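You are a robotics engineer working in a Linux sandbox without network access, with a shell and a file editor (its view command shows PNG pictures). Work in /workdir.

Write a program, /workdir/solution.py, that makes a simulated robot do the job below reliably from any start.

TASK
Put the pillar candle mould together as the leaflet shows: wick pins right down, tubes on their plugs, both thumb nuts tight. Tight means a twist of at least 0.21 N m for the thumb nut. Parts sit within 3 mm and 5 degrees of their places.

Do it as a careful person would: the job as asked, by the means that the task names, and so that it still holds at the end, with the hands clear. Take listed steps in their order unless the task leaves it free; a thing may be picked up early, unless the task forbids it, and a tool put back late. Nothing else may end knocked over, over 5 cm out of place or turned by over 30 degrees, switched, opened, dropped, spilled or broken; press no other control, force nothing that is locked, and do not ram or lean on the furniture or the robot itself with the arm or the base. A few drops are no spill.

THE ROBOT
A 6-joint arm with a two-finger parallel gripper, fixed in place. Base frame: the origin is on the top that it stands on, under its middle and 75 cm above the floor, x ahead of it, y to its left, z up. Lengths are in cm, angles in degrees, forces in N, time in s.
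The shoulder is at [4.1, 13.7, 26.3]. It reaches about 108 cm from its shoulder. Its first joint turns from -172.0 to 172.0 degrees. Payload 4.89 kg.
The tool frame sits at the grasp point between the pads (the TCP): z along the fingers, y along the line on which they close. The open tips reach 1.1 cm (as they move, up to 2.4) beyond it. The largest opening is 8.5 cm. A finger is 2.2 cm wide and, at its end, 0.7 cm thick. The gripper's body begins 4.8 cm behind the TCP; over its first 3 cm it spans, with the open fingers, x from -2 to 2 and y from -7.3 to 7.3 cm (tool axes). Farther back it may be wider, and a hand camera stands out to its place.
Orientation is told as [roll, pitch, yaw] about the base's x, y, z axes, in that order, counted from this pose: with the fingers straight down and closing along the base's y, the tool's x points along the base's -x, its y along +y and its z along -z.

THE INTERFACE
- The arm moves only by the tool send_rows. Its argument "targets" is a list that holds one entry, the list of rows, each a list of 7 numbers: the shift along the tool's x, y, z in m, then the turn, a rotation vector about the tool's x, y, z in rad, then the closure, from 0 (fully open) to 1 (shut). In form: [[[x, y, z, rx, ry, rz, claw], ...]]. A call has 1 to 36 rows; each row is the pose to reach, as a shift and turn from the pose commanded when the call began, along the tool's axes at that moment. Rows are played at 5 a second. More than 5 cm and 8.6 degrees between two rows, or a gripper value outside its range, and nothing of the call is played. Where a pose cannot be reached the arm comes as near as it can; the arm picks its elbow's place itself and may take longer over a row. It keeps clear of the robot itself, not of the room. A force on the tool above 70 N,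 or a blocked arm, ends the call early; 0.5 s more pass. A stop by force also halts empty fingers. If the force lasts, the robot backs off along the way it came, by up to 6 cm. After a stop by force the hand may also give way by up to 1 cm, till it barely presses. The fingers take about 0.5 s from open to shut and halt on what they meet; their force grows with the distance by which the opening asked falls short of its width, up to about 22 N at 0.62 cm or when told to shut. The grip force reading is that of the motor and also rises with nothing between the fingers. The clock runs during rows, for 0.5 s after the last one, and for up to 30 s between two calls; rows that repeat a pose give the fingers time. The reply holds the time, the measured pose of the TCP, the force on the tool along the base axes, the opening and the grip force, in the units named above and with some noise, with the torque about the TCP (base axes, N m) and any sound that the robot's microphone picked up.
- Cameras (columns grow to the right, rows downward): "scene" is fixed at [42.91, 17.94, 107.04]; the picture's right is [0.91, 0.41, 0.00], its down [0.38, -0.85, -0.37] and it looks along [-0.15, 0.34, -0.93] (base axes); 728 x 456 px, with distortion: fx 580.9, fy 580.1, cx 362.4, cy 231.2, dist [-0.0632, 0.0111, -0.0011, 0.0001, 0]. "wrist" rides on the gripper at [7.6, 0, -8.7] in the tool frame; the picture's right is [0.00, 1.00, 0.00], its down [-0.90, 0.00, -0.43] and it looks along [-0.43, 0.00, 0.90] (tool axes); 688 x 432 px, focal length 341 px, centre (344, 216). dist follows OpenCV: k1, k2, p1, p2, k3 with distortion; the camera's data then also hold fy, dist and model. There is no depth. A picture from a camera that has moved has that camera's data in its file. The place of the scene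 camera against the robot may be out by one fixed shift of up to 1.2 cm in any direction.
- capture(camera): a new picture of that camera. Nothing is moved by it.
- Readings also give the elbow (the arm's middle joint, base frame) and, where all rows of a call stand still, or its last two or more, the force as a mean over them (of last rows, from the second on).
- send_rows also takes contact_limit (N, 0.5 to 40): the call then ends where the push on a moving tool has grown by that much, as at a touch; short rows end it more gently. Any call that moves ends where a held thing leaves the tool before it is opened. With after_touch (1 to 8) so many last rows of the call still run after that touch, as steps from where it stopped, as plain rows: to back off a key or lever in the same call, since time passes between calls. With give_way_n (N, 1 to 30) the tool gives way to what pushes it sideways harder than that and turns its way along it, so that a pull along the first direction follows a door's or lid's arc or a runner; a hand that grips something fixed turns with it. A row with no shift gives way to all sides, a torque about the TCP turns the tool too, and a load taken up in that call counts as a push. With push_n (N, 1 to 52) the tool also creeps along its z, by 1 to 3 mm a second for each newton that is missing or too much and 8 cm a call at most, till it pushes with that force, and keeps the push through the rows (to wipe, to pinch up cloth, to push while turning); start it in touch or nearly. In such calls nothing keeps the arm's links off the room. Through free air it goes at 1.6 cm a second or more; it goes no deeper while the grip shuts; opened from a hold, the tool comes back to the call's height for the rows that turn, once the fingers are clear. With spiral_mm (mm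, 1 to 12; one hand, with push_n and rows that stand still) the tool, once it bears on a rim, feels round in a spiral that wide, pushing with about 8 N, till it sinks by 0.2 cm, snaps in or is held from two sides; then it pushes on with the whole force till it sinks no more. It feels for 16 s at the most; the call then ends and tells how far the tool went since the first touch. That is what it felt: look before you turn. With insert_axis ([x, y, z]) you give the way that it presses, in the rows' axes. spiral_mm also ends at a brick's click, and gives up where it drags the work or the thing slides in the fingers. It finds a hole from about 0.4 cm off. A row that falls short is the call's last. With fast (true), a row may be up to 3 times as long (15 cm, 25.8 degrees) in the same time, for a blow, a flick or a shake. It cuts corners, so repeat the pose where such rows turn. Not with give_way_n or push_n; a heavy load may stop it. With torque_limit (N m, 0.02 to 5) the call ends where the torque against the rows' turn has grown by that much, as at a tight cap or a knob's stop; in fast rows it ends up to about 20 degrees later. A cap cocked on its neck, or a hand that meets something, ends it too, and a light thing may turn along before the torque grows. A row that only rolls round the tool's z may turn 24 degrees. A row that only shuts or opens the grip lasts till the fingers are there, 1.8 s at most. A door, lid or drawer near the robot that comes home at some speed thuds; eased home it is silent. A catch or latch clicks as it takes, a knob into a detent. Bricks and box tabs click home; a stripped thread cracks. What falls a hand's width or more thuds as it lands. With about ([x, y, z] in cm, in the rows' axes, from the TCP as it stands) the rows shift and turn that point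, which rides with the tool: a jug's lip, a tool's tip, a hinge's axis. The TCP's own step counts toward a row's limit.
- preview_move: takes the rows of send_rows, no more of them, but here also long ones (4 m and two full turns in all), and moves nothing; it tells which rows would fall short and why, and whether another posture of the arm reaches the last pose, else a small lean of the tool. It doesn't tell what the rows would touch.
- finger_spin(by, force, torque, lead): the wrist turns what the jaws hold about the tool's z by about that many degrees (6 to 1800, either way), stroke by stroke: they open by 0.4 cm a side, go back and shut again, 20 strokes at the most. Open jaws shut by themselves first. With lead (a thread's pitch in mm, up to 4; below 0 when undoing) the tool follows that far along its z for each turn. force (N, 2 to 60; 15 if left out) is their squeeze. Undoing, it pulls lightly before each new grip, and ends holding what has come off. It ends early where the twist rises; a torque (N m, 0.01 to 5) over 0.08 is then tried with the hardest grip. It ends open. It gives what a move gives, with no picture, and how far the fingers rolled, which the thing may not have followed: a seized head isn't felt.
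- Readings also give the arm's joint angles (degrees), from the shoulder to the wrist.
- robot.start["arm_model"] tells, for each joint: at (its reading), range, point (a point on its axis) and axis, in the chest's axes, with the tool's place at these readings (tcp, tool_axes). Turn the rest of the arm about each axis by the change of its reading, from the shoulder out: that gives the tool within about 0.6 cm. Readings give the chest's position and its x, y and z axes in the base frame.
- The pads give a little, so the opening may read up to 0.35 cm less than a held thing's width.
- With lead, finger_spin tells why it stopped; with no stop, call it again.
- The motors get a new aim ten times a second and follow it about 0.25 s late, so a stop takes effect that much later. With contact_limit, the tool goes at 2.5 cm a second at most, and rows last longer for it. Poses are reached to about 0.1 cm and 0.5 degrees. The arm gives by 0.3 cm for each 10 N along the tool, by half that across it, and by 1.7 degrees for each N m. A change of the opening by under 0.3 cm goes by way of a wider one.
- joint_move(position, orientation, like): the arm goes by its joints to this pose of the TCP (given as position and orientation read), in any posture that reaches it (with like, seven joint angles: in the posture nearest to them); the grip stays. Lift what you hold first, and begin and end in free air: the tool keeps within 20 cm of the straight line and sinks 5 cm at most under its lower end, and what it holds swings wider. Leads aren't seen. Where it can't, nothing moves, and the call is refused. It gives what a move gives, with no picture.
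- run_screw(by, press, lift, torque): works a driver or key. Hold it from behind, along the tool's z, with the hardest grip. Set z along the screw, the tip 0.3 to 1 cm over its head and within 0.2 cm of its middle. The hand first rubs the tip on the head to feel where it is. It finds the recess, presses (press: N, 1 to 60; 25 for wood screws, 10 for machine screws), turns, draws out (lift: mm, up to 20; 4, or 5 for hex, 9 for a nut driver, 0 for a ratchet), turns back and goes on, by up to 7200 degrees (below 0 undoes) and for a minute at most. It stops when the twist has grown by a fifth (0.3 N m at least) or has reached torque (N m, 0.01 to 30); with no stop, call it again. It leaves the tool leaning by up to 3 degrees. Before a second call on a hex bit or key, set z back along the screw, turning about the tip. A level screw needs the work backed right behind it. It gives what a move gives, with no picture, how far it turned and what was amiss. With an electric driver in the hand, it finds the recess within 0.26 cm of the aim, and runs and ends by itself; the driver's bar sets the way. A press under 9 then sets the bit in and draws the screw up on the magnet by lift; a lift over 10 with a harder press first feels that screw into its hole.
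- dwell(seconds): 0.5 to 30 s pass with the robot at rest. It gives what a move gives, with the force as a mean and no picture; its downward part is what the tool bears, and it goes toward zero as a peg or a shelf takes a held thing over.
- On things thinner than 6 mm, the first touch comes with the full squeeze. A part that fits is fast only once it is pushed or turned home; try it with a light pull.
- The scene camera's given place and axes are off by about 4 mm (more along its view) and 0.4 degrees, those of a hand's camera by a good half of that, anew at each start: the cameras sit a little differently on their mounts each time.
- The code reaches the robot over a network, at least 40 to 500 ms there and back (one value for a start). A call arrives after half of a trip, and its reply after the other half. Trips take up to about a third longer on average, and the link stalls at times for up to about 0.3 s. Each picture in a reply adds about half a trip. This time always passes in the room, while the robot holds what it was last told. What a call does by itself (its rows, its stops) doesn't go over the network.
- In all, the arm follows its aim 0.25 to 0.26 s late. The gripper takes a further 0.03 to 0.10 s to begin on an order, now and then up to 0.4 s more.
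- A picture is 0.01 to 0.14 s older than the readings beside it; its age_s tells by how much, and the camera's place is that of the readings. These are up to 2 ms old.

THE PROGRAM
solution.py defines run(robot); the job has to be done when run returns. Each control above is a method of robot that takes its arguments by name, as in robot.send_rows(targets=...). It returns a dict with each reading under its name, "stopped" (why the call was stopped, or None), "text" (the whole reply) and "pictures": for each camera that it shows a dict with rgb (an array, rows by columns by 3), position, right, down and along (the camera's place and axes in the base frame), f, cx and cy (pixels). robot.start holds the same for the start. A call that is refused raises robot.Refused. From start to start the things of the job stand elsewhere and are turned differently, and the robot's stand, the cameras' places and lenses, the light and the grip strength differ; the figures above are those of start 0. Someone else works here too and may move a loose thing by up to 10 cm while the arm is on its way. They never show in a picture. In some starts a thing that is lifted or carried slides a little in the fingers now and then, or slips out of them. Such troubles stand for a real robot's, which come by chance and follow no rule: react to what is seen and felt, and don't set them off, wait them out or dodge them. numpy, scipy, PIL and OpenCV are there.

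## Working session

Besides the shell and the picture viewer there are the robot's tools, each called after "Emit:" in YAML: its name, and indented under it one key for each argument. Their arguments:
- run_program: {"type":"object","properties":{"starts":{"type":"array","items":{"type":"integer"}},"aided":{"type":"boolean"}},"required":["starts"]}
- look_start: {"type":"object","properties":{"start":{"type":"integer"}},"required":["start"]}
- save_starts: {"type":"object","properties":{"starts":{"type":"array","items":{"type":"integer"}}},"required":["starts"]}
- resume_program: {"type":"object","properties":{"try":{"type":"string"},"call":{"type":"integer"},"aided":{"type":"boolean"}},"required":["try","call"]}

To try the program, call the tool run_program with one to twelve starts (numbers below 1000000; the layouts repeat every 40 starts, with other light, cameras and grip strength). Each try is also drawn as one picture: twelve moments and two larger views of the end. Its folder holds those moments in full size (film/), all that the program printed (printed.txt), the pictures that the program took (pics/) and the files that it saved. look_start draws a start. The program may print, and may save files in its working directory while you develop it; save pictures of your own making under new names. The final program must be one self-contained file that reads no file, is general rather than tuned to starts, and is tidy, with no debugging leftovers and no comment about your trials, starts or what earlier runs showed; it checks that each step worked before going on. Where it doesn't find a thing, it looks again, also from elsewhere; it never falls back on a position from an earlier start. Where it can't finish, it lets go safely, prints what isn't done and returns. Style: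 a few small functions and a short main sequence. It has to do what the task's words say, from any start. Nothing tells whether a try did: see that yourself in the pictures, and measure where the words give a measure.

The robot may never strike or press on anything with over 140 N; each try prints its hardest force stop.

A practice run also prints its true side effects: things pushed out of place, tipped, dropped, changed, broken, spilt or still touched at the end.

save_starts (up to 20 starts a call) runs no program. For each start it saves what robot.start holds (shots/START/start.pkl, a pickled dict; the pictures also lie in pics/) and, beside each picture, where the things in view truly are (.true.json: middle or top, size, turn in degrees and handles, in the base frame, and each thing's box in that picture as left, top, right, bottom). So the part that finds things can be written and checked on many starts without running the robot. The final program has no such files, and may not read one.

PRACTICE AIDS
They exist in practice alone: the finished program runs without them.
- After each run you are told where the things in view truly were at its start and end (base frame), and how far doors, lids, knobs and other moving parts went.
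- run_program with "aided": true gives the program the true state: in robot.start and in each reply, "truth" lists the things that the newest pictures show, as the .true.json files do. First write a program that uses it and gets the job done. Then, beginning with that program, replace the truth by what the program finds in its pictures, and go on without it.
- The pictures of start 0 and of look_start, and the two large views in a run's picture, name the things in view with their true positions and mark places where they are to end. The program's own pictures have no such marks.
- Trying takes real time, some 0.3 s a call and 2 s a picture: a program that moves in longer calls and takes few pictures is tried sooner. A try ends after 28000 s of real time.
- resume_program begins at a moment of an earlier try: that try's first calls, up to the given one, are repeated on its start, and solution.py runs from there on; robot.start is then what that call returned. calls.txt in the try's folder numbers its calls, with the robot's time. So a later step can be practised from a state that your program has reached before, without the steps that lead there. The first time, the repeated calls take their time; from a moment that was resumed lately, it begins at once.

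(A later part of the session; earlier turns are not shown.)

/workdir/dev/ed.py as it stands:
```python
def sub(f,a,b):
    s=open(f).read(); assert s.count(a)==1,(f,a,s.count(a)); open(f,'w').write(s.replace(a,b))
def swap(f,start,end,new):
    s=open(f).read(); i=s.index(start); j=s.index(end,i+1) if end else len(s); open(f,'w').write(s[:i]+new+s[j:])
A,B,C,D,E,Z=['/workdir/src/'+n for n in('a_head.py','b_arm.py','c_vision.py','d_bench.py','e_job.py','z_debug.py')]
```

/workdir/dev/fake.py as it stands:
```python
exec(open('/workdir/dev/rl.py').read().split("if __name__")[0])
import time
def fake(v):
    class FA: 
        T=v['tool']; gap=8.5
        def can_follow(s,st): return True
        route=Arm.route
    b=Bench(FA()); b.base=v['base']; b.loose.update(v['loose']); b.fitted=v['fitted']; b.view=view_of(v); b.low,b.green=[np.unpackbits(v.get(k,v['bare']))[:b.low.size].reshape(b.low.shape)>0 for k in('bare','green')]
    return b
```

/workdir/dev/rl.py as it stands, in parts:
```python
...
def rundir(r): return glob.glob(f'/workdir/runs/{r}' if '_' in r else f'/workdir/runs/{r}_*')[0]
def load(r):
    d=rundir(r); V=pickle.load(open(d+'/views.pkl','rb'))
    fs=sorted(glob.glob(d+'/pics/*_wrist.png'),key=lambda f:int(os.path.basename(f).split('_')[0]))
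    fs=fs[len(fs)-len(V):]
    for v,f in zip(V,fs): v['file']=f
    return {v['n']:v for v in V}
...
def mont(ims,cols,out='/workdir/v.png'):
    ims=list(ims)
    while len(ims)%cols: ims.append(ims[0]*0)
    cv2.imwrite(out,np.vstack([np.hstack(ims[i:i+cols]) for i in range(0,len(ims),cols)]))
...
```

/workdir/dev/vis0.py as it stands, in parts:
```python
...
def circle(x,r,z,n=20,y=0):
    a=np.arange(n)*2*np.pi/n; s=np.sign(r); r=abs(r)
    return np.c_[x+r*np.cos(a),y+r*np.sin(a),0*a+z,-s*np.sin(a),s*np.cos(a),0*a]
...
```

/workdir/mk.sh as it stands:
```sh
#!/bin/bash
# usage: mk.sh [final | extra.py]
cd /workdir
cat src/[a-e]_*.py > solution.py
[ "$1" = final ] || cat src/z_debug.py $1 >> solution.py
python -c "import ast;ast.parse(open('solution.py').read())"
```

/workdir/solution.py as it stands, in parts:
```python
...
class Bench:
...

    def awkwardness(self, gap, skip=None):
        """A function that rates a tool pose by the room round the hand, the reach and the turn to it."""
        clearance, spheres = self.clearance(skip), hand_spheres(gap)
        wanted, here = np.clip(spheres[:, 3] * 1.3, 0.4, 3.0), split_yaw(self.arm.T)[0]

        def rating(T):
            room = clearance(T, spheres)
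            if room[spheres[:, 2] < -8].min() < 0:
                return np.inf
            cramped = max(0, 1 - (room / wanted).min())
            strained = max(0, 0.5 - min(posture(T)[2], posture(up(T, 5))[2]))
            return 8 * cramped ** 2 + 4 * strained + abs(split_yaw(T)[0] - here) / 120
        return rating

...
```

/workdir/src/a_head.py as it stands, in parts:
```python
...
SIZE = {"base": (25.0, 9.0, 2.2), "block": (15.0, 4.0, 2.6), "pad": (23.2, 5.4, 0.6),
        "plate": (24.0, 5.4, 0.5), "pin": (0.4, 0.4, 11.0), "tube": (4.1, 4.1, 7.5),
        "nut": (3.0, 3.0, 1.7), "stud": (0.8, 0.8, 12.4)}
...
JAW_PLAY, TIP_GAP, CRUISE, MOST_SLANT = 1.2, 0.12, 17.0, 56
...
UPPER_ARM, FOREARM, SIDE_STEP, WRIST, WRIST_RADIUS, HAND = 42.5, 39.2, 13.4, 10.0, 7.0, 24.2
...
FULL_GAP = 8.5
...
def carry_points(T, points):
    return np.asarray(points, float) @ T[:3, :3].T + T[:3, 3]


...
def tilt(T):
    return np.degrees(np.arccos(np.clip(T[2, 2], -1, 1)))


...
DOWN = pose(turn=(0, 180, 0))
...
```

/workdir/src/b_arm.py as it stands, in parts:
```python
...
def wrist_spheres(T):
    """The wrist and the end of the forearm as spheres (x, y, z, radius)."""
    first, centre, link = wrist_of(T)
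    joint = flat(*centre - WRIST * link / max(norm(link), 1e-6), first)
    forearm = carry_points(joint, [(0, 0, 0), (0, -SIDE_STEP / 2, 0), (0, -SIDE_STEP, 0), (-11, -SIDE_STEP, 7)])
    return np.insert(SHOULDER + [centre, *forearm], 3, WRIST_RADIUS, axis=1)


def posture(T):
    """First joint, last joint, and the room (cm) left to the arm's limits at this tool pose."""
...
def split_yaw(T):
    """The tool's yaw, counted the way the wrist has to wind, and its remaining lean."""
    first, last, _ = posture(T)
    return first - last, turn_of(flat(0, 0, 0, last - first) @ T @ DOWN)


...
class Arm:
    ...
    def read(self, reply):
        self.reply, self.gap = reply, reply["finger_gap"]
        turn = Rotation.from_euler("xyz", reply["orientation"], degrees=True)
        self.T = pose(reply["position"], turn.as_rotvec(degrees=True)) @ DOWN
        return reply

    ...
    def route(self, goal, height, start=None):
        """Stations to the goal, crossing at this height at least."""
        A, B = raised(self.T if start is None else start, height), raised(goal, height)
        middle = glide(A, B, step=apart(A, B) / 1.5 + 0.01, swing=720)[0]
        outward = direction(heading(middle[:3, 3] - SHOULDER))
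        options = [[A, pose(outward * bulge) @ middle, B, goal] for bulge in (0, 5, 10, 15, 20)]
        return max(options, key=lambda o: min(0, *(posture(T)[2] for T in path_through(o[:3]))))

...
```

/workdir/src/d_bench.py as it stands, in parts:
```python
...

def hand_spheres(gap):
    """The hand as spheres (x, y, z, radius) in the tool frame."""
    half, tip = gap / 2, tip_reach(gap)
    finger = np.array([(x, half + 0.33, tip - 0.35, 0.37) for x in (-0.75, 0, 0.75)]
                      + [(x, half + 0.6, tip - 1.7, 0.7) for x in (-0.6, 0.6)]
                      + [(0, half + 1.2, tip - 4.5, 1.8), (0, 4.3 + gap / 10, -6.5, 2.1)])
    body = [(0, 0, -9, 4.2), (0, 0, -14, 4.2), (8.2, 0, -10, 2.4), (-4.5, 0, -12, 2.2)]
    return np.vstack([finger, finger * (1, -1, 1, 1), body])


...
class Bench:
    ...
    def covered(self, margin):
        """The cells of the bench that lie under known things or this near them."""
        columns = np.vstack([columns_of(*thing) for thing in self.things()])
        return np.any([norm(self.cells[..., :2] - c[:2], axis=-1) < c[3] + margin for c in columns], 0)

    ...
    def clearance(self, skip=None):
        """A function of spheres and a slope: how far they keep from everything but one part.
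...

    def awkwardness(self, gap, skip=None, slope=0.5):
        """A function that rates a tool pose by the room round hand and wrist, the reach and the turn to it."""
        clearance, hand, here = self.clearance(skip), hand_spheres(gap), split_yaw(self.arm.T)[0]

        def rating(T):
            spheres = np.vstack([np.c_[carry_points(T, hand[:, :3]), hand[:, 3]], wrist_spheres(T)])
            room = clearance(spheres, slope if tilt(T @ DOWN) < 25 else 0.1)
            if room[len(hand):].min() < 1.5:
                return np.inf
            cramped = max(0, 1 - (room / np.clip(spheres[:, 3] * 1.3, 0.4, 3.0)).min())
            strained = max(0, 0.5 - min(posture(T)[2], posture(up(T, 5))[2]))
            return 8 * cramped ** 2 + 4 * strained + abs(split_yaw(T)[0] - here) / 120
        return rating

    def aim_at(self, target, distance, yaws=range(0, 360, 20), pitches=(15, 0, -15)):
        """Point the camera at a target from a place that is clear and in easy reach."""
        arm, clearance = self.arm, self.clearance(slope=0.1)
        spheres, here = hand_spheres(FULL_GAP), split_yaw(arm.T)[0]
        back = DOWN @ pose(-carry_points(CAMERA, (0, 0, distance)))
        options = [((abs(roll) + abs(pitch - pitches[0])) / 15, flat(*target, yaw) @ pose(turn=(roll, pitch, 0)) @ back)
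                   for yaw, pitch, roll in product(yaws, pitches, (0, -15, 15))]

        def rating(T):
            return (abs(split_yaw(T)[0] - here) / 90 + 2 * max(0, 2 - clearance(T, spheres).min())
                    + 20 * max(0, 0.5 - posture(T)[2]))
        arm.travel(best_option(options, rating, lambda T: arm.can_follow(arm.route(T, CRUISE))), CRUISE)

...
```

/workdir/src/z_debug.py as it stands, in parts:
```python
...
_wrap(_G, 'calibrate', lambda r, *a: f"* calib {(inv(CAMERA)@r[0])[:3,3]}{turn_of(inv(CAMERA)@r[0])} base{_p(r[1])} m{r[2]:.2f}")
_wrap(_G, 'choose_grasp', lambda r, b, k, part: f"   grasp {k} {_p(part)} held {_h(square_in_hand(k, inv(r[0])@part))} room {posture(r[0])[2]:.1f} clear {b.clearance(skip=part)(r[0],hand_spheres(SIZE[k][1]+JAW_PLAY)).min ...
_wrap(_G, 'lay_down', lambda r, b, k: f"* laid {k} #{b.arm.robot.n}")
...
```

```bash
cd /workdir && cat > /tmp/e.py <<'EOF'
exec(open('dev/ed.py').read())
sub(D,'''def hand_spheres(gap):
    """The hand as spheres (x, y, z, radius) in the tool frame."""''','''def arm_spheres(T, gap):
    """Hand and wrist as spheres (x, y, z, radius) at this tool pose and opening."""''')
sub(D,'''    return np.vstack([finger, finger * (1, -1, 1, 1), body])
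''','''    hand = np.vstack([finger, finger * (1, -1, 1, 1), body])
    return np.vstack([np.c_[carry_points(T, hand[:, :3]), hand[:, 3]], wrist_spheres(T)])
''')
sub(D,'''    def awkwardness(self, gap, skip=None, slope=0.5):''','''    def awkwardness(self, gap, skip=None):''')
sub(D,'''        clearance, hand, here = self.clearance(skip), hand_spheres(gap), split_yaw(self.arm.T)[0]
''','''        clearance, here = self.clearance(skip), split_yaw(self.arm.T)[0]
''')
sub(D,'''            spheres = np.vstack([np.c_[carry_points(T, hand[:, :3]), hand[:, 3]], wrist_spheres(T)])
            room = clearance(spheres, slope if tilt(T @ DOWN) < 25 else 0.1)
            if room[len(hand):].min() < 1.5:''','''            spheres = arm_spheres(T, gap)
            room = clearance(spheres, 0.5 if tilt(T @ DOWN) < 25 else 0.1)
            if room[spheres[:, 3] == WRIST_RADIUS].min() < 1.5:''')
sub(D,'''        arm, clearance = self.arm, self.clearance(slope=0.1)
        spheres, here = hand_spheres(FULL_GAP), split_yaw(arm.T)[0]
''','''        arm, clearance, here = self.arm, self.clearance(), split_yaw(self.arm.T)[0]
''')
sub(D,'''            return (abs(split_yaw(T)[0] - here) / 90 + 2 * max(0, 2 - clearance(T, spheres).min())
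                    + 20 * max(0, 0.5 - posture(T)[2]))''','''            cramped = max(0, 2 - clearance(arm_spheres(T, FULL_GAP), 0.1).min())
            return 2 * cramped + 20 * max(0, 0.5 - posture(T)[2]) + abs(split_yaw(T)[0] - here) / 90''')
sub(B,"for bulge in (0, 5, 10, 15, 20)]","for bulge in (0, 5, -8, 10, 15, -16, 20)]")
sub(Z,"b.clearance(skip=part)(r[0],hand_spheres(SIZE[k][1]+JAW_PLAY)).min():.2f}","b.clearance(skip=part)(arm_spheres(r[0],SIZE[k][1]+JAW_PLAY),0.5).min():.2f} wrist {b.clearance(skip=part)(wrist_spheres(r[0]),0.5).min():.1f}")
EOF
python /tmp/e.py; grep -n "hand_spheres" src/* dev/*.py | head; cat > dev/t10.py <<'E'
# wrist clearance along all moves of logged runs
exec(open('/workdir/dev/fake.py').read())
for r in sys.argv[1:]:
    V=load(r); M=pickle.load(open(rundir(r)+'/moves.pkl','rb')); last=None; out=[]
    for n,T0,goal,T1,o,st in M:
        vs=[k for k in V if k<=n and V[k]['base'] is not None]
        if not vs or vs[-1]<20: continue
        if vs[-1]!=last: last=vs[-1]; cl=fake(V[last]).clearance()
        d=cl(wrist_spheres(goal),0.5 if tilt(goal@DOWN)<25 else 0.1)
        if d.min()<3: out.append(f"#{n}:{d.min():.1f}/{d.argmin()}/t{tilt(goal@DOWN):.0f}")
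    print(r,*out)
E
python dev/t10.py 021_start3 021_start11 021_start24 021_start34 021_start0 028_start19 028_start20 028_start7; grep -l "leant on" runs/*/log.txt
```

```text
021_start3
021_start11
021_start24
021_start34
021_start0 #22:-5.2/1/t25
028_start19 #27:2.5/0/t56 #35:-1.2/4/t80 #36:-1.3/4/t80 #37:1.6/4/t80 #74:2.8/1/t60 #75:0.9/1/t60 #76:0.7/1/t60 #77:0.7/1/t60 #78:0.7/1/t60 #79:0.6/1/t60 #80:0.7/1/t60 #81:0.7/1/t60 #82:0.8/1/t60 #83:0.7/1/t60 #84:0.7/1/t60 #85:0.7/1/t60 #86:0.7/1/t60 #87:0.7/1/t60
028_start20 #207:1.6/1/t45 #208:-2.5/1/t45 #209:-2.6/1/t45 #210:-2.6/1/t45 #211:-2.6/1/t45 #213:-0.6/1/t45 #239:-2.4/1/t38 #240:-2.9/1/t38 #241:-3.0/1/t38 #242:-2.9/1/t38 #243:-2.8/1/t38 #244:-2.9/1/t38 #245:-2.9/1/t38 #246:-2.9/1/t38 #247:-2.9/1/t38 #248:-2.9/1/t38 #250:-2.6/1/t38 #252:-0.3/1/t38 #253:-0.3/1/t38 #255:-0.2/1/t38 #256:-0.2/1/t38 #303:-3.4/1/t45 #304:-3.9/1/t45 #305:-3.9/1/t45 #306:-4.0/1/t45 #308:-3.6/1/t45 #312:-1.7/1/t45 #313:-1.7/1/t45 #329:-3.3/1/t45 #330:-3.9/1/t45 #331:-3.8/1/t45 #332:-3.8/1/t45 #334:-3.6/1/t45 #335:-3.6/1/t45 #336:-2.4/1/t45 #349:-3.5/1/t45 #350:-4.1/1/t45 #351:-4.1/1/t45 #352:-4.1/1/t45 #353:-4.1/1/t45 #354:-4.1/1/t45 #355:-4.1/1/t45 #356:-4.0/1/t45 #357:-4.0/1/t45 #359:-3.8/1/t45
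028_start7
runs/027_start17/log.txt
runs/028_start19/log.txt
```

```bash
cd /workdir && cat > dev/t11.py <<'E'
exec(open('/workdir/dev/fake.py').read())
ims=[]
for r,n in zip(sys.argv[1::2],map(int,sys.argv[2::2])):
    V=load(r); M={m[0]:m for m in pickle.load(open(rundir(r)+'/moves.pkl','rb'))}
    b=fake(V[max(k for k in V if k<=n)]); T=M[n][2]
    im=np.zeros(b.low.shape+(3,),np.uint8); im[b.low]=(90,90,90); im[b.green]=(90,160,90); im[b.covered(0)]=(255,255,255)
    im=cv2.resize(im,None,fx=3,fy=3,interpolation=0)
    for s in arm_spheres(T,4): cv2.circle(im,tuple(((s[:2]-b.cells[0,0,:2])*3).astype(int).tolist()),int(s[3]*3),(0,0,255),1)
    print(r,n,wrist_spheres(T)[:,:3].round(1).tolist())
    ims.append(im[::-1][60:660,240:720])
mont(ims,len(ims))
E
python dev/t11.py 021_start0 22 028_start20 209 028_start20 351
```

```text
021_start0 22 [[-10.4, 41.0, 36.4], [-9.7, 31.2, 38.3], [-3.0, 31.7, 38.3], [3.7, 32.2, 38.3], [4.5, 21.2, 45.3]]
028_start20 209 [[61.1, -25.5, 19.7], [54.4, -20.3, 14.5], [50.3, -25.6, 14.5], [46.2, -30.9, 14.5], [37.5, -24.2, 21.5]]
028_start20 351 [[91.2, -14.2, 19.7], [82.2, -11.2, 16.7], [80.0, -17.6, 16.7], [77.9, -23.9, 16.7], [67.5, -20.5, 23.7]]
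```

View /workdir/v.png

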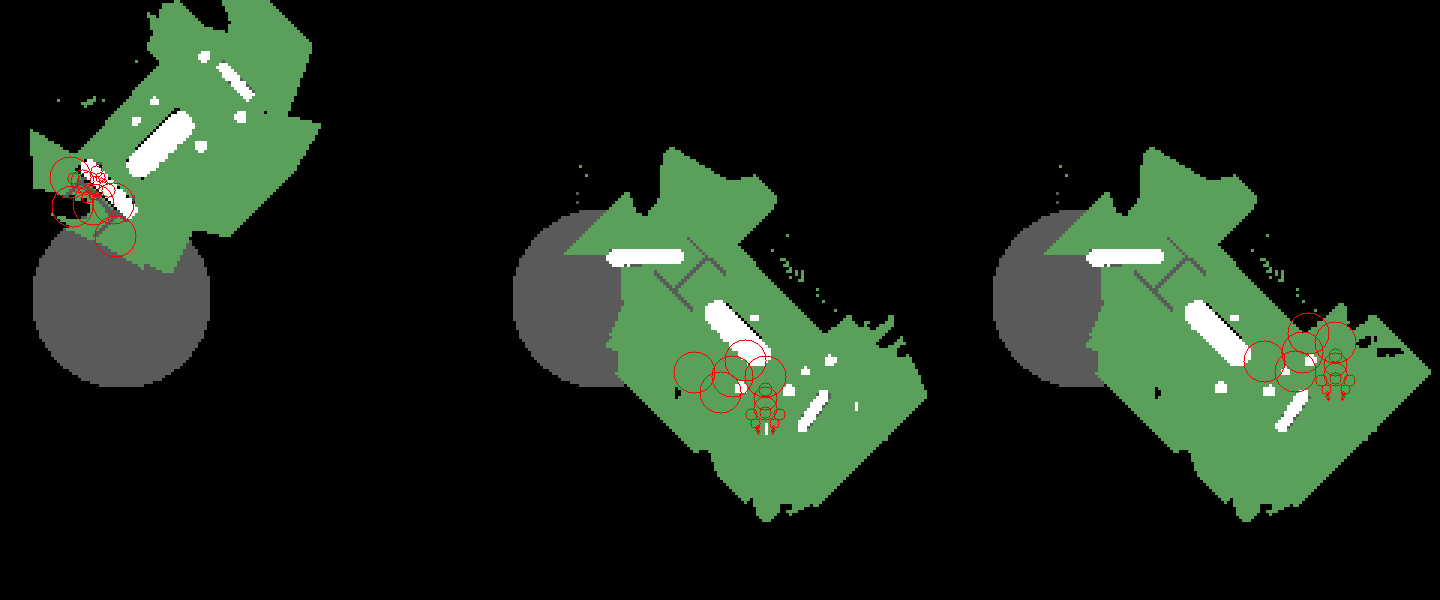

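```bash
cd /workdir && ./mk.sh
```

```text
(no output)
```

Emit:
run_program:
  starts: [2,4,8,9,10,13,14,15,22,31]
  aided: true

```text
start 2: the program ran to its end; ended at 894 s after 344 calls; force stops 0; side effects: none; picture: runs/029_start2/film.png
truly, at the start (base frame, cm): red sealing pad middle [40.0, -27.2, 1.4], turned 107.0 degrees; blue pouring plate middle [32.4, -3.2, 1.7], turned -11.0 degrees; wick pin middle [34.6, -73.1, 6.1], turned -106.0 degrees; mould tube middle [20.1, -57.4, 3.8], turned -57.0 degrees; wick pin middle [39.4, -74.5, 6.1], turned -106.0 degrees; mould tube middle [21.0, -65.1, 3.8], turned -34.0 degrees; wick pin middle [44.2, -75.9, 6.1], turned -106.0 degrees; mould tube middle [31.1, -58.3, 3.8], turned -25.0 degrees; thumb nut middle [40.5, -48.1, 0.9], turned 150.0 degrees; thumb nut middle [39.7, -63.0, 0.9], turned 78.0 degrees; leaflet middle [58.2, -39.6, 13.3], turned -90.0 degrees; plate rest middle [29.2, -14.0, 0.6], turned -78.0 degrees; mould base middle [27.8, -39.6, 6.2], turned -90.0 degrees
truly, at the end (base frame, cm): red sealing pad middle [27.7, -39.2, 2.9], turned 90.0 degrees; blue pouring plate middle [27.8, -39.3, 10.9], turned 90.0 degrees; wick pin middle [27.5, -33.2, 6.1], turned -30.0 degrees; mould tube middle [27.7, -39.1, 6.5], turned -59.0 degrees; wick pin middle [27.5, -39.2, 6.1], turned -104.0 degrees; mould tube middle [27.8, -45.4, 6.5], turned -19.0 degrees; wick pin middle [27.7, -45.2, 6.1], turned -120.0 degrees; mould tube middle [27.7, -33.1, 6.5], turned -26.0 degrees; thumb nut middle [27.6, -29.0, 11.6], turned 137.0 degrees; thumb nut middle [27.8, -49.4, 11.6], turned 12.0 degrees; mould base middle [27.7, -39.2, 6.2], turned -90.0 degrees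; plate rest middle [29.2, -14.0, 0.6], turned -78.0 degrees; leaflet middle [58.2, -39.6, 13.3], turned -90.0 degrees
The mould is together and both thumb nuts are tight.

start 4: the program ran to its end; ended at 902 s after 335 calls; force stops 0; side effects: none; picture: runs/029_start4/film.png
truly, at the start (base frame, cm): red sealing pad middle [19.0, -25.3, 1.9], turned -7.0 degrees; blue pouring plate middle [29.0, -6.9, 0.7], turned -39.0 degrees; wick pin middle [10.4, -77.9, 6.1], turned -75.0 degrees; mould tube middle [7.8, -50.9, 3.8], turned -15.0 degrees; wick pin middle [15.2, -76.6, 6.1], turned -75.0 degrees; mould tube middle [27.9, -62.7, 3.8], turned 154.0 degrees; wick pin middle [20.0, -75.3, 6.1], turned -75.0 degrees; mould tube middle [32.4, -74.2, 3.8], turned -31.0 degrees; thumb nut middle [32.8, -41.8, 0.9], turned -86.0 degrees; thumb nut middle [35.5, -49.6, 0.9], turned -131.0 degrees; leaflet middle [53.0, -44.4, 13.3], turned -90.0 degrees; mould base middle [22.8, -44.6, 6.2], turned -90.0 degrees; plate rest middle [19.5, -20.6, 0.6], turned -97.0 degrees
truly, at the end (base frame, cm): red sealing pad middle [22.8, -44.4, 2.9], turned -90.0 degrees; blue pouring plate middle [22.8, -44.4, 10.9], turned -90.0 degrees; wick pin middle [22.8, -50.9, 6.1], turned -75.0 degrees; mould tube middle [22.8, -38.2, 6.5], turned -15.0 degrees; wick pin middle [22.7, -44.6, 6.1], turned -74.0 degrees; mould tube middle [22.8, -44.4, 6.5], turned 125.0 degrees; wick pin middle [22.8, -38.2, 6.1], turned -30.0 degrees; mould tube middle [22.8, -50.6, 6.5], turned -45.0 degrees; thumb nut middle [22.8, -34.2, 11.6], turned -114.0 degrees; thumb nut middle [22.8, -54.6, 11.6], turned 168.0 degrees; mould base middle [22.8, -44.4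, 6.2], turned -90.0 degrees; plate rest middle [19.4, -20.9, 0.6], turned -97.0 degrees; leaflet middle [53.0, -44.4, 13.3], turned -90.0 degrees; pin block middle [15.2, -76.5, 1.3], turned -75.0 degrees
The mould is together and both thumb nuts are tight.

start 8: the program ran to its end; ended at 997 s after 330 calls; force stops 0; side effects: none; picture: runs/029_start8/film.png
truly, at the start (base frame, cm): red sealing pad middle [6.3, 36.1, 1.9], turned 129.0 degrees; blue pouring plate middle [-15.0, 32.0, 0.7], turned -16.0 degrees; wick pin middle [42.6, 80.4, 6.1], turned 61.0 degrees; mould tube middle [41.0, 61.7, 3.8], turned 146.0 degrees; wick pin middle [38.2, 82.8, 6.1], turned 61.0 degrees; mould tube middle [27.7, 67.2, 3.8], turned 44.0 degrees; wick pin middle [33.8, 85.2, 6.1], turned 61.0 degrees; mould tube middle [37.5, 68.7, 3.8], turned -86.0 degrees; thumb nut middle [14.1, 58.6, 0.9], turned 38.0 degrees; thumb nut middle [17.7, 64.6, 0.9], turned -138.0 degrees
truly, at the end (base frame, cm): red sealing pad middle [18.9, 51.0, 2.9], turned 45.0 degrees; blue pouring plate middle [18.9, 50.8, 10.9], turned 45.0 degrees; mould tube middle [18.8, 50.9, 6.5], turned 130.0 degrees; wick pin middle [14.7, 46.7, 6.1], turned 105.0 degrees; mould tube middle [14.5, 46.5, 6.5], turned 44.0 degrees; wick pin middle [19.1, 51.0, 6.1], turned 60.0 degrees; mould tube middle [23.2, 55.3, 6.5], turned -101.0 degrees; thumb nut middle [11.7, 43.6, 11.6], turned 11.0 degrees; thumb nut middle [26.1, 58.1, 11.6], turned 164.0 degrees; mould base middle [18.9, 50.9, 6.2], turned 45.0 degrees; plate rest middle [2.8, 33.3, 0.6], turned 38.0 degrees; leaflet middle [1.0, 73.7, 13.3], turned 50.0 degrees
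The mould is together and both thumb nuts are tight.

start 9: the program ran to its end; ended at 962 s after 355 calls; force stops 0; side effects: none; picture: runs/029_start9/film.png
truly, at the start (base frame, cm): red sealing pad middle [35.3, -31.6, 1.5], turned -72.0 degrees; blue pouring plate middle [34.4, -9.7, 1.4], turned 13.0 degrees; wick pin middle [8.5, -75.7, 6.1], turned -125.0 degrees; mould tube middle [9.8, -66.3, 3.8], turned -125.0 degrees; wick pin middle [12.6, -78.6, 6.1], turned -125.0 degrees; mould tube middle [22.8, -65.3, 3.8], turned -29.0 degrees; wick pin middle [16.6, -81.5, 6.1], turned -125.0 degrees; mould tube middle [35.1, -71.4, 3.8], turned -158.0 degrees; thumb nut middle [35.3, -51.9, 0.9], turned 151.0 degrees; thumb nut middle [31.2, -57.5, 0.9], turned -110.0 degrees; leaflet middle [53.2, -44.6, 13.3], turned -90.0 degrees; mould base middle [22.8, -44.6, 6.2], turned -90.0 degrees; plate rest middle [26.0, -17.8, 0.6], turned -91.0 degrees
truly, at the end (base frame, cm): red sealing pad middle [22.6, -44.6, 2.9], turned -90.0 degrees; blue pouring plate middle [22.8, -44.5, 10.9], turned 90.0 degrees; wick pin middle [22.6, -38.5, 6.1], turned -43.0 degrees; mould tube middle [22.6, -44.5, 6.5], turned -110.0 degrees; wick pin middle [22.7, -44.5, 6.1], turned -121.0 degrees; mould tube middle [22.5, -38.3, 6.6], turned -26.0 degrees; mould tube middle [22.6, -50.7, 6.5], turned -138.0 degrees; thumb nut middle [22.7, -34.3, 11.6], turned 144.0 degrees; thumb nut middle [22.6, -54.7, 11.6], turned -179.0 degrees; mould base middle [22.7, -44.5, 6.2], turned -90.0 degrees; plate rest middle [25.9, -17.7, 0.6], turned -91.0 degrees; leaflet middle [53.2, -44.6, 13.3], turned -90.0 degrees; pin block middle [12.7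, -78.6, 1.3], turned -125.0 degrees
Trying again: the arm did not get there (stopped in row 8: the held thing left the tool; the commanded pose is now the measured one).
The mould is together and both thumb nuts are tight.
!! TROUBLE in insert the arm did not get there (stopped in row 8: the held thing left the tool; the commanded pose is now the measured one)

start 10: the program ran to its end; ended at 942 s after 323 calls; force stops 0; side effects: none; picture: runs/029_start10/film.png
truly, at the start (base frame, cm): red sealing pad middle [20.2, -31.1, 1.6], turned 175.0 degrees; blue pouring plate middle [25.8, -10.4, 1.9], turned 25.0 degrees; wick pin middle [10.4, -79.6, 6.1], turned -98.0 degrees; mould tube middle [4.7, -71.4, 3.8], turned -5.0 degrees; wick pin middle [15.4, -80.3, 6.1], turned -98.0 degrees; mould tube middle [13.0, -63.4, 3.8], turned -89.0 degrees; wick pin middle [20.3, -81.0, 6.1], turned -98.0 degrees; thumb nut middle [37.4, -51.9, 0.9], turned 38.0 degrees; thumb nut middle [33.8, -58.6, 0.9], turned -170.0 degrees; leaflet middle [53.2, -49.6, 13.3], turned -90.0 degrees; mould base middle [22.8, -49.6, 6.2], turned -90.0 degrees; plate rest middle [20.7, -20.2, 0.6], turned -71.0 degrees
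truly, at the end (base frame, cm): red sealing pad middle [22.7, -49.4, 2.9], turned 90.0 degrees; blue pouring plate middle [22.7, -49.5, 10.9], turned 90.0 degrees; mould tube middle [22.8, -55.6, 6.5], turned 10.0 degrees; wick pin middle [22.6, -49.2, 6.1], turned -107.0 degrees; mould tube middle [22.6, -43.2, 6.5], turned -88.0 degrees; wick pin middle [22.7, -43.4, 6.1], turned -30.0 degrees; mould tube middle [22.7, -49.4, 6.5], turned 26.0 degrees; thumb nut middle [22.8, -59.6, 11.6], turned -22.0 degrees; thumb nut middle [22.7, -39.2, 11.6], turned 155.0 degrees; mould base middle [22.7, -49.4, 6.2], turned -90.0 degrees; plate rest middle [20.7, -20.2, 0.6], turned -71.0 degrees; leaflet middle [53.2, -49.6, 13.3], turned -90.0 degrees; pin block middle [15.5, -80.2, 1.3], turned -98.0 degrees
The mould is together and both thumb nuts are tight.

start 13: the program ran to its end; ended at 1069 s after 370 calls; force stops 0; side effects: none; picture: runs/029_start13/film.png
truly, at the start (base frame, cm): red sealing pad middle [27.9, -25.5, 1.9], turned 2.0 degrees; blue pouring plate middle [27.6, -16.0, 1.9], turned 2.0 degrees; wick pin middle [20.9, -85.0, 6.1], turned -106.0 degrees; mould tube middle [5.5, -57.7, 3.8], turned 113.0 degrees; wick pin middle [25.7, -86.4, 6.1], turned -106.0 degrees; mould tube middle [28.8, -73.2, 3.8], turned -46.0 degrees; wick pin middle [30.6, -87.7, 6.1], turned -106.0 degrees; mould tube middle [45.7, -77.3, 3.8], turned -159.0 degrees; thumb nut middle [35.2, -51.7, 0.9], turned 26.0 degrees; thumb nut middle [35.1, -62.5, 0.9], turned -140.0 degrees; leaflet middle [52.3, -48.2, 13.3], turned -93.0 degrees; plate rest middle [27.7, -20.7, 0.6], turned -88.0 degrees; mould base middle [22.8, -49.6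, 6.2], turned -90.0 degrees
truly, at the end (base frame, cm): red sealing pad middle [22.8, -49.4, 2.9], turned -89.0 degrees; blue pouring plate middle [22.8, -49.5, 10.9], turned -89.0 degrees; wick pin middle [22.6, -49.4, 6.1], turned -104.0 degrees; mould tube middle [22.7, -43.2, 6.5], turned 99.0 degrees; wick pin middle [22.6, -43.4, 6.1], turned -149.0 degrees; mould tube middle [22.7, -49.4, 6.5], turned -60.0 degrees; wick pin middle [22.7, -55.7, 6.1], turned -104.0 degrees; mould tube middle [22.9, -55.7, 6.5], turned -173.0 degrees; thumb nut middle [22.7, -39.2, 11.6], turned 4.0 degrees; thumb nut middle [22.9, -59.6, 11.6], turned 171.0 degrees; mould base middle [22.8, -49.4, 6.2], turned -89.0 degrees; plate rest middle [27.7, -20.7, 0.6], turned -88.0 degrees; leaflet middle [52.3, -48.2, 13.3], turned -93.0 degrees
Trying again: the nut is not in the fingers.
The mould is together and both thumb nuts are tight.
!! TROUBLE in pick the nut is not in the fingers

start 14: the program ran to its end; ended at 917 s after 342 calls; force stops 0; side effects: none; picture: runs/029_start14/film.png
truly, at the start (base frame, cm): red sealing pad middle [-0.8, 34.7, 1.9], turned 125.0 degrees; blue pouring plate middle [-15.8, 33.9, 1.4], turned -36.0 degrees; wick pin middle [42.7, 71.9, 6.1], turned 19.0 degrees; mould tube middle [42.9, 52.2, 3.8], turned 56.0 degrees; wick pin middle [41.0, 76.6, 6.1], turned 19.0 degrees; mould tube middle [30.0, 66.0, 3.8], turned -127.0 degrees; wick pin middle [39.4, 81.3, 6.1], turned 19.0 degrees; mould tube middle [25.2, 79.6, 3.8], turned 75.0 degrees; thumb nut middle [21.5, 66.4, 0.9], turned 168.0 degrees; thumb nut middle [8.2, 55.1, 0.9], turned 9.0 degrees; mould base middle [19.0, 51.2, 6.2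], turned 45.0 degrees; leaflet middle [-2.5, 72.7, 13.3], turned 45.0 degrees; plate rest middle [-4.7, 32.0, 0.6], turned 35.0 degrees
truly, at the end (base frame, cm): red sealing pad middle [19.0, 50.9, 2.9], turned 46.0 degrees; blue pouring plate middle [19.0, 50.8, 10.9], turned 45.0 degrees; wick pin middle [14.8, 46.6, 6.1], turned 101.0 degrees; mould tube middle [19.0, 50.9, 6.5], turned 71.0 degrees; wick pin middle [18.7, 50.8, 6.1], turned 15.0 degrees; mould tube middle [14.6, 46.4, 6.5], turned -126.0 degrees; wick pin middle [23.6, 55.3, 6.1], turned 16.0 degrees; mould tube middle [23.3, 55.3, 6.5], turned 90.0 degrees; thumb nut middle [11.8, 43.6, 11.6], turned 141.0 degrees; thumb nut middle [26.2, 58.1, 11.6], turned -53.0 degrees; mould base middle [19.0, 50.9, 6.2], turned 45.0 degrees; plate rest middle [-4.6, 32.0, 0.6], turned 35.0 degrees; leaflet middle [-2.5, 72.7, 13.3], turned 45.0 degrees
The mould is together and both thumb nuts are tight.

start 15: the program ran to its end; ended at 950 s after 358 calls; force stops 0; side effects: none; picture: runs/029_start15/film.png
truly, at the start (base frame, cm): red sealing pad middle [25.1, -29.5, 1.9], turned -7.0 degrees; blue pouring plate middle [30.1, -15.6, 1.6], turned -7.0 degrees; wick pin middle [14.0, -81.1, 6.1], turned -73.0 degrees; mould tube middle [16.3, -69.7, 3.8], turned 16.0 degrees; wick pin middle [18.8, -79.7, 6.1], turned -73.0 degrees; mould tube middle [31.1, -64.2, 3.8], turned 180.0 degrees; wick pin middle [23.5, -78.2, 6.1], turned -73.0 degrees; mould tube middle [38.9, -74.6, 3.8], turned -68.0 degrees; thumb nut middle [33.2, -39.6, 0.9], turned 94.0 degrees; thumb nut middle [37.7, -62.5, 0.9], turned -124.0 degrees; mould base middle [22.8, -49.6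, 6.2], turned -90.0 degrees; pin block middle [18.9, -79.6, 1.3], turned -73.0 degrees; plate rest middle [25.7, -24.8, 0.6], turned -97.0 degrees
truly, at the end (base frame, cm): red sealing pad middle [22.8, -49.3, 2.9], turned -89.0 degrees; blue pouring plate middle [22.8, -49.3, 10.9], turned 91.0 degrees; wick pin middle [22.9, -55.5, 6.1], turned -74.0 degrees; mould tube middle [22.8, -49.3, 6.5], turned 32.0 degrees; wick pin middle [22.5, -49.3, 6.1], turned -74.0 degrees; mould tube middle [22.6, -43.0, 6.6], turned -179.0 degrees; wick pin middle [22.8, -42.9, 6.1], turned -149.0 degrees; mould tube middle [22.9, -55.4, 6.5], turned -52.0 degrees; thumb nut middle [22.6, -39.1, 11.6], turned 88.0 degrees; thumb nut middle [22.9, -59.5, 11.6], turned 171.0 degrees; mould base middle [22.8, -49.3, 6.2], turned -89.0 degrees; plate rest middle [25.6, -24.9, 0.6], turned -97.0 degrees; leaflet middle [53.2, -49.6, 13.3], turned -90.0 degrees; pin block middle [18.9, -79.7, 1.3], turned -74.0 degrees
The mould is together and both thumb nuts are tight.

start 22: the program ran to its end; ended at 1064 s after 405 calls; force stops 0; side effects: none; picture: runs/029_start22/film.png
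truly, at the start (base frame, cm): red sealing pad middle [18.4, -26.7, 1.9], turned 19.0 degrees; blue pouring plate middle [22.5, -12.4, 1.9], turned -11.0 degrees; wick pin middle [25.2, -83.3, 6.1], turned -100.0 degrees; mould tube middle [16.7, -72.0, 3.8], turned 55.0 degrees; wick pin middle [30.2, -84.1, 6.1], turned -100.0 degrees; mould tube middle [30.5, -69.0, 3.8], turned -130.0 degrees; wick pin middle [35.1, -85.0, 6.1], turned -100.0 degrees; mould tube middle [40.4, -74.6, 3.8], turned 168.0 degrees; thumb nut middle [36.4, -46.7, 0.9], turned 74.0 degrees; thumb nut middle [35.8, -53.8, 0.9], turned -58.0 degrees; leaflet middle [53.2, -49.6, 13.3], turned -90.0 degrees; mould base middle [22.8, -49.6, 6.2], turned -90.0 degrees; plate rest middle [16.9, -22.2, 0.6], turned -71.0 degrees
truly, at the end (base frame, cm): red sealing pad middle [22.8, -49.4, 2.9], turned -90.0 degrees; blue pouring plate middle [22.8, -49.4, 10.9], turned -90.0 degrees; wick pin middle [22.7, -43.0, 6.1], turned -148.0 degrees; mould tube middle [22.9, -55.6, 6.5], turned 46.0 degrees; wick pin middle [22.7, -49.2, 6.1], turned -105.0 degrees; mould tube middle [22.7, -43.2, 6.6], turned -130.0 degrees; wick pin middle [22.6, -55.8, 6.1], turned -105.0 degrees; mould tube middle [22.8, -49.4, 6.5], turned 168.0 degrees; thumb nut middle [22.8, -59.6, 11.6], turned 3.0 degrees; thumb nut middle [22.7, -39.2, 11.6], turned -70.0 degrees; mould base middle [22.8, -49.4, 6.2], turned -90.0 degrees; plate rest middle [16.9, -22.3, 0.6], turned -71.0 degrees; leaflet middle [53.2, -49.6, 13.3], turned -90.0 degrees
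Trying again: the tube is not in the fingers.
Trying again: the arm did not get there (stopped in row 12: the held thing left the tool; the commanded pose is now the measured one).
Trying again: the tube is not in the fingers.
The mould is together and both thumb nuts are tight.
!! TROUBLE in pick the tube is not in the fingers
!! TROUBLE in insert the arm did not get there (stopped in row 12: the held thing left the tool; the commanded pose is now the measured one)
!! TROUBLE in see_in_hand the tube is not in the fingers

start 31: the program ran to its end; ended at 931 s after 339 calls; force stops 0; side effects: none; picture: runs/029_start31/film.png
truly, at the start (base frame, cm): red sealing pad middle [40.2, -30.4, 1.5], turned -76.0 degrees; blue pouring plate middle [27.3, -1.8, 1.4], turned 52.0 degrees; wick pin middle [35.8, -77.1, 6.1], turned -89.0 degrees; mould tube middle [14.4, -64.6, 3.8], turned -124.0 degrees; wick pin middle [40.8, -77.0, 6.1], turned -89.0 degrees; mould tube middle [26.0, -65.3, 3.8], turned 150.0 degrees; wick pin middle [45.8, -77.0, 6.1], turned -89.0 degrees; mould tube middle [35.9, -66.1, 3.8], turned 25.0 degrees; thumb nut middle [39.6, -49.1, 0.9], turned -23.0 degrees; thumb nut middle [39.6, -54.7, 0.9], turned 35.0 degrees; plate rest middle [31.1, -17.3, 0.6], turned -91.0 degrees; mould base middle [27.8, -44.6, 6.2], turned -90.0 degrees; leaflet middle [58.2, -44.6, 13.3], turned -90.0 degrees
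truly, at the end (base frame, cm): red sealing pad middle [27.8, -44.5, 2.9], turned 90.0 degrees; blue pouring plate middle [27.7, -44.5, 10.9], turned 90.0 degrees; wick pin middle [27.7, -38.6, 6.1], turned -29.0 degrees; mould tube middle [27.9, -50.7, 6.5], turned -138.0 degrees; wick pin middle [27.6, -44.7, 6.1], turned -89.0 degrees; mould tube middle [27.8, -38.3, 6.5], turned 150.0 degrees; wick pin middle [27.8, -51.0, 6.1], turned -89.0 degrees; mould tube middle [27.8, -44.5, 6.5], turned 12.0 degrees; thumb nut middle [27.7, -34.3, 11.6], turned -41.0 degrees; thumb nut middle [27.8, -54.7, 11.6], turned -30.0 degrees; mould base middle [27.7, -44.5, 6.2], turned -90.0 degrees; plate rest middle [31.2, -17.3, 0.6], turned -91.0 degrees; leaflet middle [58.2, -44.6, 13.3], turned -90.0 degrees
The mould is together and both thumb nuts are tight.
```

```bash
cd /workdir; ./sm 029 | cut -c1-900; for r in 029_start31 029_start4; do awk '/#[0-9]+ /{c=$1" "$2} /TRUE pin/{print c, $0} /TRUE base/{print c,$0}' runs/$r/log.txt | grep "6\.[12]\]" | cut -c1-130 | tail -32; echo; done
```

```text
== 029_start10: SLID pad [ 0.11 -0.02 -0.46] t4 #32 follow inhand pad [ 2.03 0.03 -1.92][0.29 4.23 0.08] d0.39 #33 0.34 pad; 0.00 BAD pin #66 -0.05 pressed -0.05 -0.64 BAD pin #95 -0.05 pressed -0.05 -0.04 BAD pin #121 -0.07 pressed -0.07 0.00 tube; -0.02 tube; 0.02 tube; SLID plate [ 0.06 0.04 -0.16] t1 #213 settle 0.07 plate; 0.08 nut; -0.01 nut; s1000 s930 nut; s1000 s930 BAD nut #293 s232T nut; s220T nut; s1T nut; s2T nut;
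== 029_start13:  0.51 pad; 0.02 BAD pin #69 -0.04 pressed -0.04 -0.62 BAD pin #98 -0.06 pressed -0.06 -0.04 BAD pin #126 -0.04 pressed -0.04 -0.00 tube; -0.02 tube; -0.01 tube; -0.05 plate; -0.04 BAD nut #253 0.02 pressed 0.02 !! TROUBLE in pick the nut is not in the fingers -0.05 nut; s1000 s930 BAD nut #306 s1000 s820the grip shut on nothing s110 BAD nut #320 s284T BAD nut #328 -0.00 pressed -0.00 s218T BAD nut #342 0.01 pressed 0.01 s1T BAD nut #357 0.03 pressed 0.03 s1T nut;
== 029_start14: SLID pad [-0.02 -0.03 -0.18] t0 #33 feel 0.43 pad; -0.17 BAD pin #69 -0.07 pressed -0.07 -0.03 BAD pin #94 -0.05 pressed -0.05 -0.01 BAD pin #120 -0.07 pressed -0.07 -0.02 tube; 0.05 tube; 0.32 -0.10 tube; SLID plate [-0.06 0.01 -0.63] t1 #212 follow inhand plate [ 0.08 -0. -3.05][-1.31 -0.07 0.21] d0.69 #213 0.03 plate; 0.08 nut; 0.96 0.91 0.11 nut; s980 s950 nut; s1000 s930 BAD nut #301 s274T nut; s215T BAD nut #317 0.03 pressed 0.03 s38T nut; s17T BAD nut #337 0.02 pressed 0.02
== 029_start15:  0.48 pad; 0.01 BAD pin #71 -0.02 pressed -0.02 0.02 BAD pin #99 -0.02 pressed -0.02 -0.02 BAD pin #126 -0.06 pressed -0.06 0.04 tube; 0.01 tube; 0.04 tube; 0.01 plate; 0.77 -0.11 nut; 0.78 -0.09 nut; s1000 s930 nut; s1000 s930 BAD nut #322 s283T nut; s211T nut; s0T nut; s16T nut;
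== 029_start2:  0.56 pad; 0.00 BAD pin #76 -0.08 pressed -0.08 -0.01 BAD pin #103 -0.03 pressed -0.03 -0.01 BAD pin #130 -0.07 pressed -0.07 0.18 tube; SLID tube [-0.02 -0.04 -0.35] t0 #172 feel 0.35 inhand tube [ 0.11 -0.02 -6.27][0. 0.05 0. ] d0.34 #178 0.02 tube; 0.05 tube; SLID plate [ 0.01 0.01 -0.18] t4 #228 follow 0.03 plate; -0.07 nut; 0.05 nut; s1000 s930 nut; s990 s940 nut; s284T nut; s203T nut; s2T nut; s16T nut;
== 029_start22:  0.62 pad; -0.18 BAD pin #71 -0.08 pressed -0.08 0.02 BAD pin #97 -0.04 pressed -0.04 -0.02 BAD pin #125 -0.03 pressed -0.03 !! TROUBLE in pick the tube is not in the fingers -0.00 tube; !! TROUBLE in insert the arm did not get there (stopped in row 12: the held thing left the tool) 0.04 tube; !! TROUBLE in see_in_hand the tube is not in the fingers -0.13 laid tube #247 SLID tube [ 0.07 0.02 -0.87] t0 #259 follow inhand tube [ 0.08 -0.02 -6.73][ 0. -0.11 0. ] d0.79 #260 SLID tube [-0.02 0.07 -0.29] t0 #261 feel 0.22 tube; -0.04 plate; -0.02 nut; -0.11 nut; s1000 s930 BAD nut #354 s1000 s930 BAD nut #367 s283T nut; s204T nut; s11T nut; s1T BAD nut #400 0.02 pressed 0.02
== 029_start31:  0.60 pad; -0.05 BAD pin #70 -0.06 pressed -0.06 0.01 BAD pin #97 -0.04 pressed -0.04 0.00 BAD pin #124 -0.07 pressed -0.07 0.03 tube; -0.01 tube; 0.01 tube; -0.01 plate; -0.01 nut; -0.12 BAD nut #273 0.02 pressed 0.02 s1000 s930 nut; s1000 s930 BAD nut #300 s273T nut; s205T BAD nut #315 0.03 pressed 0.03 s1T nut; s1T BAD nut #334 -0.00 pressed -0.00
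== 029_start4:  0.77 pad; -0.12 BAD pin #73 -0.06 pressed -0.06 -0.17 BAD pin #100 -0.03 pressed -0.03 -0.01 BAD pin #127 -0.07 pressed -0.07 -0.11 tube; -0.02 tube; 0.03 tube; 0.47 0.11 plate; 0.02 nut; 0.08 nut; s1000 s930 BAD nut #287 s1000 s930 BAD nut #299 s284T nut; s233T BAD nut #314 0.03 pressed 0.03 s1T nut; s1T nut;
== 029_start8:  0.47 pad; -0.02 BAD pin #69 -0.03 pressed -0.03 -0.02 BAD pin #95 -0.07 pressed -0.07 -0.01 BAD pin #121 -0.08 pressed -0.08 0.05 tube; 0.00 tube; -0.02 tube; 0.04 plate; -0.02 nut; 0.03 nut; s980 s900 s50 BAD nut #282 s1000 s930 BAD nut #293 s274T nut; s215T BAD nut #309 0.02 pressed 0.02 s0T nut; s11T nut;
== 029_start9: !! TROUBLE in insert the arm did not get there (stopped in row 8: the held thing left the tool) 0.45 pad; -0.03 BAD pin #85 -0.07 pressed -0.07 -0.23 BAD pin #113 -0.03 pressed -0.03 -0.01 BAD pin #140 -0.04 pressed -0.04 SLID tube [ 0.08 -0.02 -3.42] t1 #157 follow inhand tube [-0.11 0.01 -9.14][-0. 0.1 0. ] d3.25 #158 0.18 tube; 0.05 tube; 0.07 tube; SLID plate [-0.02 0.02 -0.42] t4 #232 follow inhand plate [ 2.03 0.01 -2.91][-0.06 3.86 0.05] d0.50 #233 -0.02 plate; -0.01 BAD nut #269 0.01 pressed 0.01 0.08 nut; s1000 s930 BAD nut #309 s1000 s930 BAD nut #321 s284T nut; s150it turns too hard, or the strokes slip, at about 0.17 N m s27T nut; s23T nut; s17T nut;
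#84 follow<pick<fetch     TRUE pin [45.9, -76.9, 6.1] y -89.0 t 0 [0.6, 11.6]
#91 lower_to<insert<fit_part     TRUE pin [27.6, -44.7, 6.1] y -90.0 t 2 [0.6, 11.6]
#100 lower_to<press_home<height_error     TRUE pin [27.7, -44.7, 6.1] y -90.0 t 2 [0.6, 11.6]
#102 follow<press_home<height_error     TRUE pin [27.6, -44.7, 6.1] y -90.0 t 2 [0.6, 11.6]
#118 lower_to<insert<fit_part     TRUE pin [27.8, -50.8, 6.1] y -90.0 t 1 [0.6, 11.6]
#119 lower_to<insert<fit_part     TRUE pin [27.8, -50.7, 6.1] y -90.0 t 1 [0.6, 11.6]
#120 set_gap<let_go<insert     TRUE pin [27.8, -51.0, 6.1] y -90.0 t 2 [0.6, 11.6]
#246 lower_to<insert<fit_part     TRUE pin [27.8, -38.6, 6.1] y -30.0 t 3 [0.6, 11.6]
#246 lower_to<insert<fit_part     TRUE pin [27.8, -51.0, 6.1] y -90.0 t 3 [0.6, 11.6]
#246 lower_to<insert<fit_part     TRUE base [27.8, -44.5, 6.2] y -90.0 t 0 [0.0, 12.4]
#267 lower_to<insert<fit_part     TRUE pin [27.7, -38.6, 6.1] y -30.0 t 3 [0.6, 11.6]
#267 lower_to<insert<fit_part     TRUE pin [27.6, -44.7, 6.1] y -89.0 t 3 [0.6, 11.6]
#267 lower_to<insert<fit_part     TRUE base [27.7, -44.6, 6.2] y -90.0 t 0 [0.0, 12.4]
#277 lower_to<press_home<height_error     TRUE pin [27.6, -44.8, 6.1] y -89.0 t 3 [0.6, 11.6]
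#281 spin<turn_nut<tighten_nuts     TRUE pin [27.8, -38.6, 6.1] y -30.0 t 3 [0.6, 11.6]
#281 spin<turn_nut<tighten_nuts     TRUE pin [27.5, -44.7, 6.1] y -89.0 t 3 [0.6, 11.6]
#281 spin<turn_nut<tighten_nuts     TRUE pin [27.7, -51.0, 6.1] y -90.0 t 3 [0.6, 11.6]
#283 spin<turn_nut<tighten_nuts     TRUE pin [27.5, -44.7, 6.1] y -90.0 t 3 [0.6, 11.6]
#283 spin<turn_nut<tighten_nuts     TRUE base [27.7, -44.5, 6.2] y -90.0 t 0 [0.0, 12.4]
#292 spin<turn_nut<tighten_nuts     TRUE pin [27.7, -38.6, 6.1] y -30.0 t 3 [0.6, 11.6]
#296 spin<turn_nut<tighten_nuts     TRUE pin [27.7, -38.6, 6.1] y -29.0 t 3 [0.6, 11.6]
#296 spin<turn_nut<tighten_nuts     TRUE pin [27.5, -44.8, 6.1] y -89.0 t 3 [0.6, 11.6]
#296 spin<turn_nut<tighten_nuts     TRUE pin [27.8, -51.0, 6.1] y -89.0 t 3 [0.6, 11.6]
#296 spin<turn_nut<tighten_nuts     TRUE base [27.7, -44.6, 6.2] y -90.0 t 0 [0.0, 12.4]
#304 spin<turn_nut<tighten_nuts     TRUE pin [27.7, -51.0, 6.1] y -89.0 t 3 [0.6, 11.6]
#311 spin<turn_nut<tighten_nuts     TRUE pin [27.7, -38.6, 6.1] y -30.0 t 3 [0.6, 11.6]
#311 spin<turn_nut<tighten_nuts     TRUE pin [27.5, -44.7, 6.1] y -90.0 t 3 [0.6, 11.6]
#311 spin<turn_nut<tighten_nuts     TRUE pin [27.8, -51.0, 6.1] y -90.0 t 3 [0.6, 11.6]
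#323 spin<turn_nut<tighten_nuts     TRUE pin [27.7, -38.6, 6.1] y -29.0 t 3 [0.6, 11.6]
#323 spin<turn_nut<tighten_nuts     TRUE pin [27.6, -44.7, 6.1] y -89.0 t 3 [0.6, 11.6]
#323 spin<turn_nut<tighten_nuts     TRUE pin [27.8, -51.0, 6.1] y -89.0 t 3 [0.6, 11.6]
#330 spin<turn_nut<tighten_nuts     TRUE base [27.7, -44.5, 6.2] y -90.0 t 0 [0.0, 12.4]

#1 follow<travel<base_sightings     TRUE pin [10.4, -77.9, 6.1] y -75.0 t 1 [0.6, 11.6]
#1 follow<travel<base_sightings     TRUE pin [15.2, -76.6, 6.1] y -75.0 t 1 [0.6, 11.6]
#1 follow<travel<base_sightings     TRUE pin [20.0, -75.3, 6.1] y -75.0 t 1 [0.6, 11.6]
#1 follow<travel<base_sightings     TRUE base [22.8, -44.6, 6.2] y -90.0 t 0 [0.0, 12.4]
#59 shut_on<pick<fetch     TRUE pin [10.3, -77.9, 6.1] y -75.0 t 1 [0.6, 11.6]
#59 shut_on<pick<fetch     TRUE pin [20.0, -75.3, 6.1] y -75.0 t 2 [0.6, 11.6]
#60 follow<pick<fetch     TRUE pin [10.4, -77.9, 6.1] y -75.0 t 1 [0.6, 11.6]
#67 lower_to<insert<fit_part     TRUE pin [22.8, -38.5, 6.1] y -30.0 t 1 [0.6, 11.6]
#69 set_gap<let_go<insert     TRUE pin [22.8, -38.5, 6.1] y -30.0 t 2 [0.6, 11.6]
#76 lower_to<press_home<height_error     TRUE pin [22.8, -38.6, 6.1] y -30.0 t 2 [0.6, 11.6]
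#77 lower_to<press_home<height_error     TRUE pin [22.8, -38.5, 6.1] y -30.0 t 2 [0.6, 11.6]
#78 follow<press_home<height_error     TRUE pin [22.7, -38.3, 6.1] y -30.0 t 1 [0.6, 11.6]
#86 shut_on<pick<fetch     TRUE pin [10.3, -77.9, 6.1] y -75.0 t 1 [0.6, 11.6]
#86 shut_on<pick<fetch     TRUE pin [15.1, -76.6, 6.1] y -75.0 t 1 [0.6, 11.6]
#94 lower_to<insert<fit_part     TRUE pin [22.7, -44.8, 6.1] y -74.0 t 3 [0.6, 11.6]
#105 follow<press_home<height_error     TRUE pin [22.6, -44.8, 6.1] y -74.0 t 3 [0.6, 11.6]
#113 shut_on<pick<fetch     TRUE pin [10.4, -77.9, 6.1] y -75.0 t 1 [0.6, 11.6]
#121 lower_to<insert<fit_part     TRUE pin [22.8, -51.0, 6.1] y -75.0 t 2 [0.6, 11.6]
#247 lower_to<insert<fit_part     TRUE pin [22.8, -38.5, 6.1] y -30.0 t 1 [0.6, 11.6]
#270 lower_to<insert<fit_part     TRUE pin [22.7, -51.0, 6.1] y -75.0 t 3 [0.6, 11.6]
#283 spin<turn_nut<tighten_nuts     TRUE pin [22.7, -50.9, 6.1] y -75.0 t 3 [0.6, 11.6]
#283 spin<turn_nut<tighten_nuts     TRUE pin [22.6, -44.7, 6.1] y -74.0 t 3 [0.6, 11.6]
#283 spin<turn_nut<tighten_nuts     TRUE pin [22.8, -38.3, 6.1] y -30.0 t 0 [0.6, 11.6]
#283 spin<turn_nut<tighten_nuts     TRUE base [22.8, -44.5, 6.2] y -90.0 t 0 [0.0, 12.4]
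#302 spin<turn_nut<tighten_nuts     TRUE pin [22.8, -51.0, 6.1] y -75.0 t 3 [0.6, 11.6]
#302 spin<turn_nut<tighten_nuts     TRUE pin [22.7, -44.7, 6.1] y -74.0 t 3 [0.6, 11.6]
#310 spin<turn_nut<tighten_nuts     TRUE pin [22.8, -50.9, 6.1] y -75.0 t 3 [0.6, 11.6]
#310 spin<turn_nut<tighten_nuts     TRUE pin [22.7, -44.6, 6.1] y -74.0 t 3 [0.6, 11.6]
#310 spin<turn_nut<tighten_nuts     TRUE pin [22.8, -38.2, 6.1] y -30.0 t 0 [0.6, 11.6]
#310 spin<turn_nut<tighten_nuts     TRUE base [22.8, -44.4, 6.2] y -90.0 t 0 [0.0, 12.4]
```

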